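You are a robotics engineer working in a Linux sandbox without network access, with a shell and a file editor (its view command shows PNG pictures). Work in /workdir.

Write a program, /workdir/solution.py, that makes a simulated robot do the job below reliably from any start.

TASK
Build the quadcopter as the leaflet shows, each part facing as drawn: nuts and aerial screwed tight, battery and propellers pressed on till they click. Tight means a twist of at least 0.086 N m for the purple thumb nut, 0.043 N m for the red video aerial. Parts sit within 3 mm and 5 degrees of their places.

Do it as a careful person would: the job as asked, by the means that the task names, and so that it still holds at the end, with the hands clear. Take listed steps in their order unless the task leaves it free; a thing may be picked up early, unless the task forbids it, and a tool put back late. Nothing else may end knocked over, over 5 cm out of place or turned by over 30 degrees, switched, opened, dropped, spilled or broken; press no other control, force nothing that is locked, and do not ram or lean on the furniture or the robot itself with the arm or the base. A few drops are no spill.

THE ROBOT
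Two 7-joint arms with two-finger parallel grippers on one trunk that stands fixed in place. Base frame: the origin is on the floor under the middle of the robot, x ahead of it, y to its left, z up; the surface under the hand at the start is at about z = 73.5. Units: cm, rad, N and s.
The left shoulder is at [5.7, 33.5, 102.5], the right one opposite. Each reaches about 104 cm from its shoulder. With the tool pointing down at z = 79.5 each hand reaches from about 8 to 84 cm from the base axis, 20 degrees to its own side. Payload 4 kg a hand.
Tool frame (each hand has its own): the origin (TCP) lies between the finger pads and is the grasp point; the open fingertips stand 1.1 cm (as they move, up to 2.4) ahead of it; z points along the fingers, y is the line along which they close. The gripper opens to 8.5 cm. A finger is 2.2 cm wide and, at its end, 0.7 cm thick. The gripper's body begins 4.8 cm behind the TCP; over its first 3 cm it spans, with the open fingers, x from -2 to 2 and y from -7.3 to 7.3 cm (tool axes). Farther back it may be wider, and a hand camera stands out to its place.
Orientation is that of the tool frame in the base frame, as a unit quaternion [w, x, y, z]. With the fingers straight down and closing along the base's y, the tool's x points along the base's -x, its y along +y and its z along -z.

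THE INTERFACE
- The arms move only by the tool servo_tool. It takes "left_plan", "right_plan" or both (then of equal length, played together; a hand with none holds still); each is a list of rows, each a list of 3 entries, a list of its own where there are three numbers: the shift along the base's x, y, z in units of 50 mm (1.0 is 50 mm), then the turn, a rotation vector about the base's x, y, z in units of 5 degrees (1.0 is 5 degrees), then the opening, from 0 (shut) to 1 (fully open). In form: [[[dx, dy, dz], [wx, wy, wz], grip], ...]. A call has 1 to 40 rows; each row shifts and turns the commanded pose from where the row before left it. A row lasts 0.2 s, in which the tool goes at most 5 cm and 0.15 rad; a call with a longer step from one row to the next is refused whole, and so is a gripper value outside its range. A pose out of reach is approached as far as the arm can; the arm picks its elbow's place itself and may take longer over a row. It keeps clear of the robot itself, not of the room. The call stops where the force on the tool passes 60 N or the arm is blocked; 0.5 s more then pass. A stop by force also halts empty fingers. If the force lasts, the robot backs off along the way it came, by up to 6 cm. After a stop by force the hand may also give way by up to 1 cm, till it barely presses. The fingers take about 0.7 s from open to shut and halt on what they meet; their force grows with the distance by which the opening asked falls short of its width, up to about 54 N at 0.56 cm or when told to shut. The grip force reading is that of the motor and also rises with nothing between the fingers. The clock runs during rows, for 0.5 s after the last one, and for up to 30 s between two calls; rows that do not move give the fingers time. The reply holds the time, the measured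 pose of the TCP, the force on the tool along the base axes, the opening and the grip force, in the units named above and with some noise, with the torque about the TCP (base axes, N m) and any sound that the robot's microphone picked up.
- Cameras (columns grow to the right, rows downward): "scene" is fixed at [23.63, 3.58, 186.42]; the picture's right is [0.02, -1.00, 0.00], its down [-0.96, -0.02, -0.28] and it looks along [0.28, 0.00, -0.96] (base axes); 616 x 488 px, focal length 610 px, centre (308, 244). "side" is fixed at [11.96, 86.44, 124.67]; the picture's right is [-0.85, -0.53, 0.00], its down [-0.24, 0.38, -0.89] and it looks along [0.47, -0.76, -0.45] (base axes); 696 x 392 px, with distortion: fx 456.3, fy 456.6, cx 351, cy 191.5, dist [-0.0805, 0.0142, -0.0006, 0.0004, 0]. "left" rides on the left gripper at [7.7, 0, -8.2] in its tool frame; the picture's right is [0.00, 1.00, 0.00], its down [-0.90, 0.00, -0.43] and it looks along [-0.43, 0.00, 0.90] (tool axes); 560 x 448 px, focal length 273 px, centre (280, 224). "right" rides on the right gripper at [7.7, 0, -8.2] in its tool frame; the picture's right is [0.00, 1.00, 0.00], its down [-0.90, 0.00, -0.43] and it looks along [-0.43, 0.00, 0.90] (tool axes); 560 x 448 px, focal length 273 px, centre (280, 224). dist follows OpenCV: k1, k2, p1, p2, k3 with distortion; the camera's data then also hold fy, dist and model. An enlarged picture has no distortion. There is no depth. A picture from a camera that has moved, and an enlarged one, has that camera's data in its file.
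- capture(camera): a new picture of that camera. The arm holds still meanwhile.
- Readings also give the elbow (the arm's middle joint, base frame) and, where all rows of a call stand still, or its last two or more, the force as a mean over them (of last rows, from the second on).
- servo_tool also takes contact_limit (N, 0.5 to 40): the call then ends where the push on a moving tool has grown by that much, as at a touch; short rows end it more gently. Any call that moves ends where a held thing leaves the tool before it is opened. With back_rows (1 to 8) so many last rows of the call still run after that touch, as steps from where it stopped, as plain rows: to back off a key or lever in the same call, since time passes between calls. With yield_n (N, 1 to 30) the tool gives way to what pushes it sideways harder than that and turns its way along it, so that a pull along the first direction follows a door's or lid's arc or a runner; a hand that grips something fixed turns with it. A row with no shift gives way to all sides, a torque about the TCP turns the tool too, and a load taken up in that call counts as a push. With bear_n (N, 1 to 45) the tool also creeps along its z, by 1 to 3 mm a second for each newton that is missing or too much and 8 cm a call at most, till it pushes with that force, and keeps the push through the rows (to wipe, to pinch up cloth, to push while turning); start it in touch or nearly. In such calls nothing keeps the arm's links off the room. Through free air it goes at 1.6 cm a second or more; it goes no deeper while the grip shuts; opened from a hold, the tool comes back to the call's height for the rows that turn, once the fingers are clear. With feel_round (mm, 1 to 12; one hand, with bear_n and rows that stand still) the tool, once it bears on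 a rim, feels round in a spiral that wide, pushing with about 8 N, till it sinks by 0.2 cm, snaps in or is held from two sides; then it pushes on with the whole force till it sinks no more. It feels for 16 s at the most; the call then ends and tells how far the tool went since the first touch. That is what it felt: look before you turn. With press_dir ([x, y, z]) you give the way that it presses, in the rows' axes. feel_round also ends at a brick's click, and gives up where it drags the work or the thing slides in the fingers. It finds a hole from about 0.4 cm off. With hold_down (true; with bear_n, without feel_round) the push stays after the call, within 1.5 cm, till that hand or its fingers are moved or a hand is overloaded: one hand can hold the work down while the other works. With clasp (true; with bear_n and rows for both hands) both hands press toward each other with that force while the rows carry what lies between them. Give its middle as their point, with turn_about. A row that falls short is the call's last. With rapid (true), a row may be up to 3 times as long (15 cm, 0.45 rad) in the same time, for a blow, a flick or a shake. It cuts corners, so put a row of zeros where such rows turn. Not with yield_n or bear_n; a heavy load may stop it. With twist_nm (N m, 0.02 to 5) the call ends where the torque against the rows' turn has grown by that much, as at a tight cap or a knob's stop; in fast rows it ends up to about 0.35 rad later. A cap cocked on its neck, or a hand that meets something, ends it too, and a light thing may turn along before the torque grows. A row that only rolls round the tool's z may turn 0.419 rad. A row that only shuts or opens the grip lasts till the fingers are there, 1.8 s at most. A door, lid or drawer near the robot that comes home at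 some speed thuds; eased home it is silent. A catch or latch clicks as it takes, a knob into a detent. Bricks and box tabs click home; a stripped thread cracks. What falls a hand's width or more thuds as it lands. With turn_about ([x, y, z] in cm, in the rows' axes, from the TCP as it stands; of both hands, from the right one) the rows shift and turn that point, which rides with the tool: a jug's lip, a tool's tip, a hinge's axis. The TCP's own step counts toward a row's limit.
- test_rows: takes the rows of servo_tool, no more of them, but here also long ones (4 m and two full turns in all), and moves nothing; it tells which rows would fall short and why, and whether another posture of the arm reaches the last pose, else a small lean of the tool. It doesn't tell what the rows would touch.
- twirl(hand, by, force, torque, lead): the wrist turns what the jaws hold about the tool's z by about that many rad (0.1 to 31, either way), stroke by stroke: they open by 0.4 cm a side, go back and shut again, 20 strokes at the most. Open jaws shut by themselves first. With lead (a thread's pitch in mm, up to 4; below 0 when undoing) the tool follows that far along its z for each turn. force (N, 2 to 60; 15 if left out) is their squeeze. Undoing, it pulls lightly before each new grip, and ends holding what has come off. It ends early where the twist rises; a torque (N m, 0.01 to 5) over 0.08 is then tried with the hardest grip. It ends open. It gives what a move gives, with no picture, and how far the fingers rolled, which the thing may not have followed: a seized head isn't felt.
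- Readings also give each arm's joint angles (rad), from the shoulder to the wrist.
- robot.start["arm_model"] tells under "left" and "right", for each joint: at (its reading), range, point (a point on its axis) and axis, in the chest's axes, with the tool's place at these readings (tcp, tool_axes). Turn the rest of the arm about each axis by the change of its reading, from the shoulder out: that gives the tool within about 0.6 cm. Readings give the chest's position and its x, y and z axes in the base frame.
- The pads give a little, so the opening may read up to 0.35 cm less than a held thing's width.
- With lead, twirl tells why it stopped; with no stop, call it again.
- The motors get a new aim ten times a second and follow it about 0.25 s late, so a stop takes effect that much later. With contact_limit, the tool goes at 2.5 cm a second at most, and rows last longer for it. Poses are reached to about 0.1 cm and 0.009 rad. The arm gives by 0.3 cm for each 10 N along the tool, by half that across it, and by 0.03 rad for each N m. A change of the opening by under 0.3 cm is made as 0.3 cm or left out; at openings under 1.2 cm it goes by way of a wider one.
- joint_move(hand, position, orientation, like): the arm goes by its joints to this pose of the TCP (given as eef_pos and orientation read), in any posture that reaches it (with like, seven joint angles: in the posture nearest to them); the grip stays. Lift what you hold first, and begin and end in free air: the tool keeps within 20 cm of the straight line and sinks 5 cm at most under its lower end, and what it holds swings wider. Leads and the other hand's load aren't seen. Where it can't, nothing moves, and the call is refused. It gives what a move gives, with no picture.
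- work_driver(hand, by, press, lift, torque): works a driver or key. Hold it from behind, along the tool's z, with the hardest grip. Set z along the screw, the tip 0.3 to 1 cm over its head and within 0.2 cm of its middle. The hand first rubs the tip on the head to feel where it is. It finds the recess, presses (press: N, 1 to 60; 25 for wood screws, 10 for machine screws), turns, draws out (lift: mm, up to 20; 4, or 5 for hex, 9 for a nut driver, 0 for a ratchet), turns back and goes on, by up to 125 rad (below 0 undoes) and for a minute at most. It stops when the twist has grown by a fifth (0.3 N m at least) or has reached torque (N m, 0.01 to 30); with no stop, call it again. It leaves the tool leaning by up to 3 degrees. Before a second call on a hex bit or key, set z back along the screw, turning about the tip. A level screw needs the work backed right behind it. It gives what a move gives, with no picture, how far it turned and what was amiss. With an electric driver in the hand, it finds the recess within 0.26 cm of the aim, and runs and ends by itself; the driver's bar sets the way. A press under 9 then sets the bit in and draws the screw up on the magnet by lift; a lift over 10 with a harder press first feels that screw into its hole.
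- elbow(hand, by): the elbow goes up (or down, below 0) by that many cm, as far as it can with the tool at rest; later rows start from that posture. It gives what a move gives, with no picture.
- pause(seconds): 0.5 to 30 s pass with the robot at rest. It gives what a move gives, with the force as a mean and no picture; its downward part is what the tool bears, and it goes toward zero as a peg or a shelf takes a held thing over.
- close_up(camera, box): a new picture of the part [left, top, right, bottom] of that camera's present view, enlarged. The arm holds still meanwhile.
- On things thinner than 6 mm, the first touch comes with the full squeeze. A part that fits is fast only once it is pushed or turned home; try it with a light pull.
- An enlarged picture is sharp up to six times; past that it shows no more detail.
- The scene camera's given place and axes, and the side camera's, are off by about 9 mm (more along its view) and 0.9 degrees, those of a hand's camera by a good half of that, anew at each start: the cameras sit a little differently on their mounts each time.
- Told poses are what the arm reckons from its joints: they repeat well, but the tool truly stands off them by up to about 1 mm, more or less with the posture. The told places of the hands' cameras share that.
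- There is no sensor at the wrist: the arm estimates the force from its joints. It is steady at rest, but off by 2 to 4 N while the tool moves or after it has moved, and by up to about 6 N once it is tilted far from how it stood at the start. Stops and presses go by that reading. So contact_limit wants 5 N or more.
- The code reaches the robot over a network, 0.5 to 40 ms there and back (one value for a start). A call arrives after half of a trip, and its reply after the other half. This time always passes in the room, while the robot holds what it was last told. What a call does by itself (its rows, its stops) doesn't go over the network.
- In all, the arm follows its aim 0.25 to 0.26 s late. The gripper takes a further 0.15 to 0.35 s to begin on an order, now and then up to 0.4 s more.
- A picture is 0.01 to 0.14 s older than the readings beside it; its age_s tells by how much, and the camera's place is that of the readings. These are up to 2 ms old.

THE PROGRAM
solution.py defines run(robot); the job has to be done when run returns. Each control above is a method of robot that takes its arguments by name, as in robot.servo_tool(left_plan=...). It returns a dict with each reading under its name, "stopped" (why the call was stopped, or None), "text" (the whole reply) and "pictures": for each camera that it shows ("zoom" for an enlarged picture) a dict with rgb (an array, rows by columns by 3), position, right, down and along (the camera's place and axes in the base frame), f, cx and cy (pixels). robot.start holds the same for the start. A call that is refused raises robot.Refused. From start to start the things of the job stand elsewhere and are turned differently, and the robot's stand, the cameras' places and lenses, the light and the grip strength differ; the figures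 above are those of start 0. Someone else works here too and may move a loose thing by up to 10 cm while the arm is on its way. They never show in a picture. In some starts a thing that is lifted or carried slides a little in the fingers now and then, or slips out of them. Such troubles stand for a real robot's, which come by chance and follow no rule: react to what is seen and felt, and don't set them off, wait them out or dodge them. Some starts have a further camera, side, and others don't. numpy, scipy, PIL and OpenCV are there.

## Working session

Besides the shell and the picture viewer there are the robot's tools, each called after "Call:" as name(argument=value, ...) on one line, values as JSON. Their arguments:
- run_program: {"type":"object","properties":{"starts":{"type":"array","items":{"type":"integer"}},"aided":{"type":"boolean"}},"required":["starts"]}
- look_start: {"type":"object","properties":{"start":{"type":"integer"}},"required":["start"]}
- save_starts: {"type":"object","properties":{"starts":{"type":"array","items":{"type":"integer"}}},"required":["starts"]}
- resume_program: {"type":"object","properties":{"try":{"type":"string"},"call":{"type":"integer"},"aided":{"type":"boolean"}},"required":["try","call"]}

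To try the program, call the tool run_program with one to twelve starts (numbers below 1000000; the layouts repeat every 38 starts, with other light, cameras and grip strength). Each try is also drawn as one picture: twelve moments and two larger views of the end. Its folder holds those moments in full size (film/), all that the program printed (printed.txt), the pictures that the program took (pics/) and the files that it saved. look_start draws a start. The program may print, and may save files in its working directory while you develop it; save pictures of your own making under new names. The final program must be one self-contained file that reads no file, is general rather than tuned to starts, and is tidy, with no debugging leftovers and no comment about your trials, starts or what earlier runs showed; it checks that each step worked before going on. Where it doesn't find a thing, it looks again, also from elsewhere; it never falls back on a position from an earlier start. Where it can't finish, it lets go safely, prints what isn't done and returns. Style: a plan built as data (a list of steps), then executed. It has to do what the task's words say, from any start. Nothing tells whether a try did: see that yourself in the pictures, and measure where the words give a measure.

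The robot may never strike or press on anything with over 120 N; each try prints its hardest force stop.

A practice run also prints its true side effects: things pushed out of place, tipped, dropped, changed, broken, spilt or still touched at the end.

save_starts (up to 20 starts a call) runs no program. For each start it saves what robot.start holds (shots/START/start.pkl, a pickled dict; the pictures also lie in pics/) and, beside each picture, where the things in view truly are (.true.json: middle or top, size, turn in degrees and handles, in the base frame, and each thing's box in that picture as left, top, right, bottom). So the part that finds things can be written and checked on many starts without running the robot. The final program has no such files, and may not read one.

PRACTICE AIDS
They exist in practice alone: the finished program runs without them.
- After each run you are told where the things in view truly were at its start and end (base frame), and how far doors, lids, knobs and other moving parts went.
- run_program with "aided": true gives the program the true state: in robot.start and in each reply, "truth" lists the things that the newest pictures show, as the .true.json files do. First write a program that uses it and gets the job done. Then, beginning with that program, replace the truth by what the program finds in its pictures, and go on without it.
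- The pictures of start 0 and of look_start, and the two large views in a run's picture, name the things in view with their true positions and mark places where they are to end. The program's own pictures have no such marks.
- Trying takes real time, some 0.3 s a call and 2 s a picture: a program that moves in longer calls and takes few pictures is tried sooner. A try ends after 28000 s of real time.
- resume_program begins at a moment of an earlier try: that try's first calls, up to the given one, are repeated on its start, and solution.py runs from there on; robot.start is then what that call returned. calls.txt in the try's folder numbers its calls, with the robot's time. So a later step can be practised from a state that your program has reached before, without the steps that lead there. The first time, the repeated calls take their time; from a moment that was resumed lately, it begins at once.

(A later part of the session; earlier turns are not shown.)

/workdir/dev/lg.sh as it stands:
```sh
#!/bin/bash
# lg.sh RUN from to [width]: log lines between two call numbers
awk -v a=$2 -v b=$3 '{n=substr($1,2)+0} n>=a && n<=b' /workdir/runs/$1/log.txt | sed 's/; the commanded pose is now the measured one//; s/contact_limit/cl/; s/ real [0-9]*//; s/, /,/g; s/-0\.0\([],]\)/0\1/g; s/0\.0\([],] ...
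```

```bash
cd /workdir; python - <<'E'
import json,glob
f=glob.glob('/workdir/shots/0/pics/*scene*.true.json')+glob.glob('/workdir/shots/0/*scene*.true.json')
d=json.load(open(f[0]))
for t in (d if isinstance(d,list) else d.get('things',d)): print(str(t)[:260])
E
```

```text
{'name': 'drone bottom plate', 'centre': [61.5, -3.2, 76.2], 'size': [11.6, 15.7, 5.4], 'yaw': -95.0, 'tilt': 0, 'foot_top_z': [73.5, 78.9], 'box': [320, 173, 384, 252]}
{'name': 'blue motor driver board', 'centre': [43.8, 8.5, 74.1], 'size': [3.9, 5.5, 1.2], 'yaw': 43.0, 'tilt': 0, 'foot_top_z': [73.5, 74.7], 'box': [277, 285, 307, 314]}
{'name': 'purple flight controller', 'centre': [44.7, -13.0, 74.1], 'size': [3.9, 3.9, 1.2], 'yaw': 179.0, 'tilt': 0, 'foot_top_z': [73.5, 74.7], 'box': [395, 287, 417, 309]}
{'name': 'small drone camera', 'centre': [43.8, -5.0, 74.8], 'size': [2.4, 3.2, 2.6], 'yaw': -30.0, 'tilt': 0, 'foot_top_z': [73.5, 76.1], 'box': [352, 291, 372, 309]}
{'name': 'drone top plate', 'centre': [52.3, 39.5, 74.1], 'size': [9.6, 15.7, 1.3], 'yaw': -50.0, 'tilt': 0, 'foot_top_z': [73.5, 74.8], 'box': [97, 242, 159, 294]}
{'name': 'red motor arm', 'centre': [56.1, 9.8, 76.0], 'size': [10.1, 3.2, 5.0], 'yaw': -51.0, 'tilt': 0, 'foot_top_z': [73.5, 78.5], 'box': [260, 215, 307, 257]}
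{'name': 'red motor arm', 'centre': [67.6, 8.4, 76.0], 'size': [10.1, 3.2, 5.0], 'yaw': -177.0, 'tilt': 0, 'foot_top_z': [73.5, 78.5], 'box': [285, 151, 301, 205]}
{'name': 'white motor arm', 'centre': [79.9, 35.4, 76.0], 'size': [10.1, 3.2, 5.0], 'yaw': 51.0, 'tilt': 0, 'foot_top_z': [73.5, 78.5], 'box': [137, 100, 180, 140]}
{'name': 'white motor arm', 'centre': [59.0, 22.4, 76.0], 'size': [10.1, 3.2, 5.0], 'yaw': -5.0, 'tilt': 0, 'foot_top_z': [73.5, 78.5], 'box': [208, 194, 229, 249]}
{'name': 'purple thumb nut', 'centre': [39.8, 34.3, 74.4], 'size': [1.6, 1.6, 1.8], 'yaw': -135.0, 'tilt': 0, 'foot_top_z': [73.5, 75.3], 'box': [144, 317, 154, 327]}
{'name': 'purple thumb nut', 'centre': [49.4, 26.7, 74.4], 'size': [1.6, 1.6, 1.8], 'yaw': -142.0, 'tilt': 0, 'foot_top_z': [73.5, 75.3], 'box': [189, 266, 199, 276]}
{'name': 'purple thumb nut', 'centre': [67.6, 52.0, 74.4], 'size': [1.6, 1.6, 1.8], 'yaw': -59.0, 'tilt': 0, 'foot_top_z': [73.5, 75.3], 'box': [65, 174, 76, 185]}
{'name': 'purple thumb nut', 'centre': [46.1, 20.9, 74.4], 'size': [1.6, 1.6, 1.8], 'yaw': -92.0, 'tilt': 0, 'foot_top_z': [73.5, 75.3], 'box': [218, 284, 228, 294]}
{'name': 'red video aerial', 'centre': [48.0, 46.7, 74.3], 'size': [1.8, 1.8, 7.2], 'yaw': -57.0, 'tilt': 87, 'foot_top_z': [73.0, 75.7], 'box': [74, 260, 99, 296]}
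{'name': 'grey flight battery', 'centre': [77.0, -5.1, 75.0], 'size': [3.5, 7.2, 3.1], 'yaw': 29.0, 'tilt': 0, 'foot_top_z': [73.5, 76.6], 'box': [342, 118, 382, 154]}
{'name': 'yellow propeller', 'centre': [46.3, -26.8, 74.6], 'size': [9.6, 11.1, 2.2], 'yaw': 5.0, 'tilt': 0, 'foot_top_z': [73.5, 75.7], 'box': [453, 303, 513, 318]}
```

```bash
cd /workdir && python dev/show.py 035_start65 637 645 645r 680r 680 699r 2>&1 | tail -3; grep -E "seated rear left prop|TRUTH.*prop" runs/035_start65/log.txt | cut -c1-250 | head -20
```

```text
[193] TRUTH yellow propeller [49.6, -33.4, 74.6] yaw -180.0 tilt 0 foot 73.5
[645] < seated rear left propeller [0.01, -0.01, 0.06] tilt 0.2 yaw 5.6
[680] < seated rear left propeller [-0.07, -0.09, 0.55] tilt 3.1 yaw 3.5
[699] < seated rear left propeller [-0.0, -0.01, 0.03] tilt 0.2 yaw 5.5
[734] < seated rear left propeller [-0.07, -0.09, 0.54] tilt 3.2 yaw 3.6
[753] < seated rear left propeller [-0.0, -0.0, 0.04] tilt 0.2 yaw 5.6
[788] < seated rear left propeller [-0.06, -0.09, 0.54] tilt 3.1 yaw 3.6
[829] < seated rear left propeller [0.01, -0.01, 0.07] tilt 0.3 yaw 5.6
[846] < seated rear left propeller [-0.01, -0.04, 0.41] tilt 4.5 yaw 4.2
[882] < seated rear left propeller [0.02, -0.0, 0.09] tilt 0.2 yaw 5.6
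[899] < seated rear left propeller [0.01, -0.04, 0.41] tilt 4.0 yaw 4.3
[935] < seated rear left propeller [0.02, -0.01, 0.08] tilt 0.3 yaw 5.6
[952] < seated rear left propeller [0.01, -0.04, 0.43] tilt 4.3 yaw 4.2
[987] < seated rear left propeller [0.01, -0.01, 0.06] tilt 0.2 yaw 5.6
[1004] < seated rear left propeller [0.01, -0.02, 0.22] tilt 2.5 yaw 5.0
```

View /workdir/dev/m.png

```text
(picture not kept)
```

```bash
cd /workdir
dev/lg.sh 035_start65 436 457 200 | grep -v TRUTH | cut -c1-170| awk '!/measure_grasp/ || ++n<4'; echo ----; dev/lg.sh 035_start48 405 410 260 | grep -v TRUTH | head -14; echo ---; dev/lg.sh 035_start58 474 480 260 | grep -v TRUTH | head -14; echo ---; dev/lg.sh 035_start55 588 600 200 | grep -v TRUTH | head -30
```

```text
[436] l 1  t1444 p[43.54,-16.34,81.23] e[-0.01,-0.01,0.06] w1.55 F[-0.5,2.3,-0.2]
[437] l 5 {'bear_n': 15} t1445 p[43.55,-16.37,81.23] e[0,0,0] w1.55 F[-4.1,7.8,15.8] T-0.34
[438] l 1 {'bear_n': 15} t1446 p[43.57,-16.46,81.19] e[0,0,0] w1.53 F[-3.9,5.7,13.2] T-0.33
[439] l 1 {'bear_n': 15} t1446 p[43.56,-16.49,81.17] e[0,0,0] w1.48 F[-3.2,5.6,15.6] T-0.03
[440] l 1 {'bear_n': 15} t1447 p[43.55,-16.5,81.15] e[0,0,0] w1.48 F[-4.3,5.2,14.2] T-0.03
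[441] l 1 {'bear_n': 15} t1448 p[43.54,-16.5,81.14] e[0,0,0] w1.48 F[-5.1,5.4,15.5] T0.07
[442] l 1 {'bear_n': 15} t1449 p[43.54,-16.49,81.14] e[0,0,0] w1.48 F[-4.0,4.5,13.2] T0.14
[443] l 1 {'bear_n': 15} t1449 p[43.51,-16.47,81.14] e[0,0,0] w1.48 F[-4.9,4.8,14.7] T0.15
[444] l 1 {'bear_n': 15} t1450 p[43.51,-16.47,81.13] e[0,0,0] w1.53 F[-4.7,4.9,14.5] T0.22
[445] l 1 {'bear_n': 15} t1451 p[43.51,-16.47,81.12] e[0,0,0] w1.53 F[-4.1,4.9,13.9] T0.2
[446] l 5 {'bear_n': 1} t1452 p[43.51,-16.42,81.12] e[0,0,0] w1.53 F[-1.2,-0.5,0.5] T-0.07
[447] l 1  t1454 p[43.56,-16.36,81.0] e[0.05,0.06,-0.12] w2.28 F[-0.1,1.8,-1.0]
[447] < tighten 0.19
[448] l 2  t1455 p[43.55,-16.32,85.56] e[0.03,0.11,-0.06] w2.28 F[0.9,0.8,-0.9]
[448] > measure
[449]   fit#449 measure_drone drone score 0.93 n591 d[0.18,-0.01,0] rot[0,0,-1.0]
[449]   fit#449 measure thumb nut score 0.84 n202 d[-0.03,0.02,-0.06] rot[0.3,0.5,0]
[449] < seated rear right nut [-0.03,0.01,-0.06] tilt 0.6 yaw -0.0
[449] STATE mount rear right nut
[449] > mount aerial
[449] > move_aside aerial[54.1,49.9,74.3]
[449] > take aerial[54.1,49.9,74.3] left lean35/52 open2.1 cost3.20
[450] l 25  t1461 p[57.31,49.65,79.93] e[-0.07,0.2,-0.11] w3.08 F[1.7,1.0,-1.6]
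[451]   fit#451 spot aerial score 0.94 n466 d[0.14,-0.16,0] rot[0,0,0.2]
[452] l 2  t1462 p[56.51,49.5,78.4] e[0.04,0.17,-0.05] w2.09 F[1.7,1.9,-0.4]
[453] l 2 {'cl': 8} t1464 p[54.87,49.66,76.25] e[-0.07,0.16,-0.09] w2.09 F[2.7,2.5,-1.5]
[454] l 1  t1465 p[54.88,49.66,76.27] e[-0.06,0.16,-0.07] w0.88 F[2.6,2.6,-1.3]
[455] l 1  t1466 p[54.88,49.66,76.27] e[-0.06,0.16,-0.07] w2.11 F[2.7,2.6,-1.6]
[456] l 2  t1467 p[57.88,49.4,80.39] e[-0.01,0.16,-0.06] w2.11 F[0.8,2.0,-2.5]
[456] TROUBLE the fingers did not get hold of the aerial
[456] > let_go left
[457] l 6  t1469 p[57.77,49.42,89.17] e[-0.12,0.18,-2.39] w2.11 F[1.2,1.9,-1.4] left hand out of reach,approached as far as the arm can: row 5 (row 5: joint 6 at its end 
----
[405] l 5 {'bear_n': 1} t1301 p[54.59,3.1,81.18] e[0,0,0] w1.47 F[1.6,-2.3,0.4] T0.16
[406] l 1  t1302 p[54.59,3.16,81.13] e[0,0.06,-0.05] w2.28 F[1.1,1.1,0.5]
[406] < tighten 0.29
[407] l 2  t1303 p[54.58,3.18,85.62] e[0,0.08,-0.06] w2.28 F[1.2,1.2,-1.3]
[407] > measure
[408]   fit#408 measure_drone drone score 0.93 n787 d[0.02,0.06,0] rot[0,0,0.2]
[408]   fit#408 measure thumb nut score 0.74 n170 d[0.01,0,-0.04] rot[-0.2,0.2,0]
[408] < seated rear right nut [0,0.01,-0.04] tilt 0.2 yaw -0.0
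[408] STATE mount rear right nut
[408] > mount aerial
[408] > move_aside aerial[35.6,38.2,74.3]
[408] > take aerial[35.6,38.2,74.3] left lean35/52 open3.3 cost1.56
[409] l 36  t1311 p[36.17,40.41,80.35] e[1.58,-3.38,0.31] w4.29 F[0.6,-0.4,-1.2] left hand out of reach,approached as far as the arm can: row 33 (row 33: joint 1,6 at its end (1 is at the shoulder); short by 1.3 cm and 0.105 rad)
[410] l 3  t1312 p[36.18,40.42,80.35] e[3.17,-6.83,0.68] w4.29 F[0.1,0.1,-1.2] left hand out of reach,approached as far as the arm can: row 1 (row 1: joint 1,6 at its end (1 is at the shoulder); short by 1.2 cm and 0.087 rad)
---
[474] r 2  t1450 p[37.25,11.2,78.33] e[0.24,0.19,0.01] w3.28 F[-2.4,-0.7,3.1]
[475] r 2 {'cl': 8} t1452 p[37.62,12.66,76.28] e[0.27,0.19,0.01] w3.28 F[-3.2,0.7,3.4]
[476] r 1  t1453 p[37.57,12.69,76.29] e[0.22,0.22,0.02] w1.77 F[-2.3,1.1,2.9]
[477]   fit#477 measure_grasp aerial score 0.73 n443 d[-0.03,-0.01,-0.04] rot[0.1,0,-0.4]
[478] r 1  t1454 p[37.47,12.72,77.82] e[0.16,0.23,0.05] w1.77 F[-2.0,-0.1,0.8]
[478] < take 1.0
[478] > set_down right 
[479] r 22  t1459 p[36.4,16.76,82.8] e[0.2,0.04,0.78] w1.77 F[-2.0,-1.5,-1.1] right hand out of reach,approached as far as the arm can: row 20 (row 20: the arm would meet the other arm; short by 0.1 cm and 0.07 rad)
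[480] r 2  t1460 p[36.47,16.8,82.86] e[0.31,-0.1,1.57] w1.77 F[-2.5,-1.1,-0.6] right hand out of reach,approached as far as the arm can: row 1 (row 1: the arm would meet the other arm; short by 0.4 cm and 0.052 rad)
[480] TROUBLE the right hand fell short of its pose
[480] > let_go left
[480] > let_go right
---
[588] l 2  t1678 p[51.09,-9.84,89.98] e[0.03,0.06,-0.13] w2.52 F[0.8,0.1,-2.1]
[588] > measure
[589]   fit#589 measure_drone drone score 0.78 n839 d[0.04,-0.03,0] rot[0,0,0]
[589]   fit#589 measure_host top plate score 0.80 n777 d[0.02,0.01,0] rot[0,0,-1.0]
[589]   fit#589 measure aerial score 0.95 n201 d[-0.03,-0.02,-0.06] rot[0,0.5,0]
[589] < seated aerial [-0.01,0.03,-0.06] tilt 0.5 yaw -0.0
[589] STATE mount aerial
[589] > mount battery
[589] > move_aside battery[78.2,-26.6,75.0]
[589] > take battery[78.2,-26.6,75.0] right lean12/12 open5.0 cost0.76
[590] l 22  t1684 p[37.94,54.01,105.5] e[-0.03,0.07,-0.13] w2.52 F[0.6,0.3,-2.0]
[591] r 30  t1691 p[78.07,-27.7,81.03] e[-0.03,-0.07,-0.05] w6.07 F[-3.2,-2.1,-0.9]
[592]   fit#592 spot battery score 0.91 n1317 d[0.15,-0.16,-0.01] rot[0,0,0]
[593] r 2  t1692 p[78.28,-27.31,79.13] e[-0.01,-0.05,-0.06] w4.96 F[-1.1,-1.9,3.2]
[594] r 3 {'cl': 8} t1694 p[78.32,-26.81,76.77] e[-0.04,-0.03,0.02] w4.96 F[-1.5,-1.9,0.8]
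[595] r 1  t1695 p[78.36,-26.83,76.75] e[0,-0.05,0] w3.48 F[-1.6,-2.7,0.8]
[596]   fit#596 measure_grasp battery score 0.72 n1351 d[0.04,0.06,-0.04] rot[-0.1,0,0.1]
[597] r 1  t1696 p[78.35,-26.84,78.18] e[-0.02,-0.07,-0.05] w3.48 F[-1.4,-2.0,-1.4]
[597] < take 1.0
[597] > set_down right 
[598] r 8  t1699 p[73.95,-28.07,78.66] e[-0.01,-0.09,0.02] w3.51 F[-0.2,-0.4,0.1]
[598] > lower right  
[599] r 1  t1700 p[73.89,-28.02,78.67] e[-0.05,-0.07,0.03] w3.51 F[0.1,-0.9,-0.7]
[600] r 15 {'cl': 6} t1701 p[73.91,-28.01,78.67] e[0,0,0] w3.51 F[0.2,-0.4,0.6] stopped in row 4 (right hand): the force on the tool changed by as much as was asked; the commanded pose now lies on the
[600] < lower 1.883
[600] TROUBLE the battery met something where it was to be set down
[600] > let_go left
[600] > let_go right
```

```bash
cd /workdir && sed -n 95,206p src/d_fit.py; cat dev/x2.py | head -40
```

```text
        self.changes = changes[keep] / np.linalg.norm(changes[keep], axis=1, keepdims=True)

    def __len__(self):
        return len(self.points)


class Matches:
    """For each outline point, the edges of the right colours that lie across it."""

    def __init__(self, view, outline, T, span):
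        self.view, self.points, self.normals = view, outline.points, outline.normals
        placed = apply(T, outline.points)
        self.pixels = view.project(placed)
        self.scale = view.f / np.linalg.norm(placed - view.eye, axis=1)
        stride = max(0.5, span * np.median(self.scale) / 14)
        self.offsets = np.arange(-15, 16) * stride
        across = self.pixels[:, None] + self.normals[:, None] * self.offsets[:, None]
        sideways = self.normals[:, None, ::-1] * [1, -1] * max(1.0, stride)
        profile = sum(view.colours(across + k * sideways, 0.6 * stride) for k in (-1, 0, 1)) / 3
        slope = (profile[:, 2:] - profile[:, :-2]) * max(1.0, 1 / stride)
        agreeing = (slope @ outline.changes).max(2)
        strength = np.linalg.norm(slope, axis=2)
        self.evidence = np.maximum(agreeing, 0) ** 2 / (strength ** 2 + 8.0 ** 2)
        before, here, after = agreeing[:, :-2], agreeing[:, 1:-1], agreeing[:, 2:]
        peaks = (here > before) & (here >= after) & view.inside(across[:, 2:-2], 1)
        bulge = np.where(peaks, before - 2 * here + after, -1)
        self.places = self.offsets[2:-2] + stride * 0.5 * (before - after) / bulge * peaks
        self.weights = self.evidence[:, 1:-1] * peaks

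    def best_slide(self):
        """The shift in the picture (pixels) that lays the outline best on the edges."""
        steps = np.arange(-12, 13)
        slides = np.stack(np.meshgrid(steps, steps), -1).reshape(-1, 2)
        slides = slides[np.linalg.norm(slides, axis=1) <= 12]
        columns = np.rint(slides @ self.normals.T).astype(int) + 14
        votes = self.evidence[np.arange(len(self.normals)), columns].mean(1)
        return slides[votes.argmax()] * (self.offsets[1] - self.offsets[0])

    def misfit(self, T, tolerance, slide=(0, 0)):
        """Gap (cm) from each point to its likeliest edge, and the trust in it."""
        moved = ((self.view.project(apply(T, self.points)) - self.pixels) * self.normals).sum(1)
        gaps = (self.places - moved[:, None]) / self.scale[:, None]
        expected = (self.normals @ slide / self.scale)[:, None]
        likelihood = self.weights * np.exp(-0.5 * ((gaps - expected) / tolerance) ** 2)
        rows, best = np.arange(len(gaps)), likelihood.argmax(1)
        return gaps[rows, best], likelihood[rows, best]

    def equations(self, T, pivot):
        """How a small shift, and turn about the pivot, moves each point across its edge."""
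        placed = apply(T, self.points)
        camera = self.view.camera
        local = apply(inverse(camera), placed)
        lean = (self.normals * local[:, :2]).sum(1) / local[:, 2]
        across = np.c_[self.normals, -lean] * (self.view.f / local[:, 2] / self.scale)[:, None]
        across = across @ camera[:3, :3].T
        return np.c_[across, np.cross(placed - pivot, across)]


class Fit:
    """A measured pose, and the share of its outline that lies on edges."""

    def __init__(self, T, score=0.0, seen=0):
        self.pose, self.score, self.seen = T, score, seen


def fit(views, shape, guess, others, slack, span, frame=np.eye(4)):
    """Fit a shape to the views, starting within span of the truth.

    The slack tells how far the pose may stray from the guess: along the frame's
    axes (cm), then about them (degrees).
    """
    axes = np.kron(np.eye(2), frame[:3, :3])
    stiffness = axes / np.r_[slack[:3], np.radians(slack[3:])] ** 2 @ axes.T
    coarseness = max(np.linalg.norm(apply(guess, shape.middle) - view.eye) / view.f for view in views)
    finest = max(0.02, 0.9 * coarseness)
    T, first = guess, True
    while True:
        tolerance = max(finest, span / 4)
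        outlines = [(view, Outline(view, shape, T, others)) for view in views]
        found = [Matches(view, outline, T, 4 * tolerance) for view, outline in outlines if len(outline) > 10]
        if not found:
            return Fit(guess)
        slides = [m.best_slide() if first else np.zeros(2) for m in found]
        for narrowing in (0.7, 0.85, 0.7, 0.6, 0.5):
            pivot = apply(T, shape.middle)
            rows = np.concatenate([m.equations(T, pivot) for m in found])
            gaps, trust = np.concatenate([m.misfit(T, max(0.8 * finest, narrowing * tolerance), slide)
                                          for m, slide in zip(found, slides)], 1)
            slides = [np.zeros(2)] * len(found)
            weights = trust / (trust + 0.15) / (2.5 * tolerance) ** 2 * min(1.0, 400 / len(gaps))
            strayed = np.r_[pivot - apply(guess, shape.middle), to_step(T @ inverse(guess))[3:]]
            information = rows.T @ (rows * weights[:, None])
            step = np.linalg.solve(information + stiffness, rows.T @ (weights * gaps) - stiffness @ strayed)
            T = about(pivot, from_step(step)) @ T
        if span <= 2 * finest:
            break
        span, first = span / 2, False
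    trust = np.concatenate([m.misfit(T, 1.5 * finest)[1] for m in found])
    return Fit(T, float(np.mean(trust > 0.2)), len(trust))


def best_fit(view, shape, guesses, others, slack, span, frame=np.eye(4), enough=0.68):
    """The best fit from several guesses, which are tried only till one is good enough."""
    best = Fit(guesses[0])
    for guess in guesses:
        found = fit([view], shape, guess, others, slack, span, frame)
        best = found if found.score > best.score else best
        if best.score >= enough:
            break
    return best


QUIET=False
def nuts(robot):
    r=robot.capture(camera='scene'); DBG['calls']+=1
    print([(t['centre'],t['tilt']) for t in r['truth'] if 'nut' in t['name']])
def run(robot):
    b=resumed(robot,'/workdir/runs/031_start10/state_455.pkl')
    step=next(s for s in PLAN if s.name=='top plate')
    print(persist(partial(b.mount,step),b.recover))
    part=min((p for p in b.bench.loose() if p.kind is NUT),key=lambda p:abs(p.middle[1]-17))
    flip=about((0,0,0.895),turn('x',180))
    part.pose=part.pose@flip
    ex=Builder.examine
    def keep(self,p,*a):
        z=p.pose[:3,2]; r=ex(self,p,*a)
        if r and p.pose[:3,2]@z<0: p.pose=p.pose@flip
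        return r
    Builder.examine=keep
    for _ in range(4):
        if tilt_of(part.pose)>5: b.move_aside(part); print(round(tilt_of(part.pose)))
    b.stand_clear(); nuts(robot)
    b.examine(part)
    for p in b.bench.loose():
        if p.kind is NUT and p is not part: p.kind=STAND
    step=next(s for s in PLAN if s.kind is NUT)
    try: b.mount(step)
    except Trouble as t: print(t)
    b.stand_clear(); nuts(robot)
```

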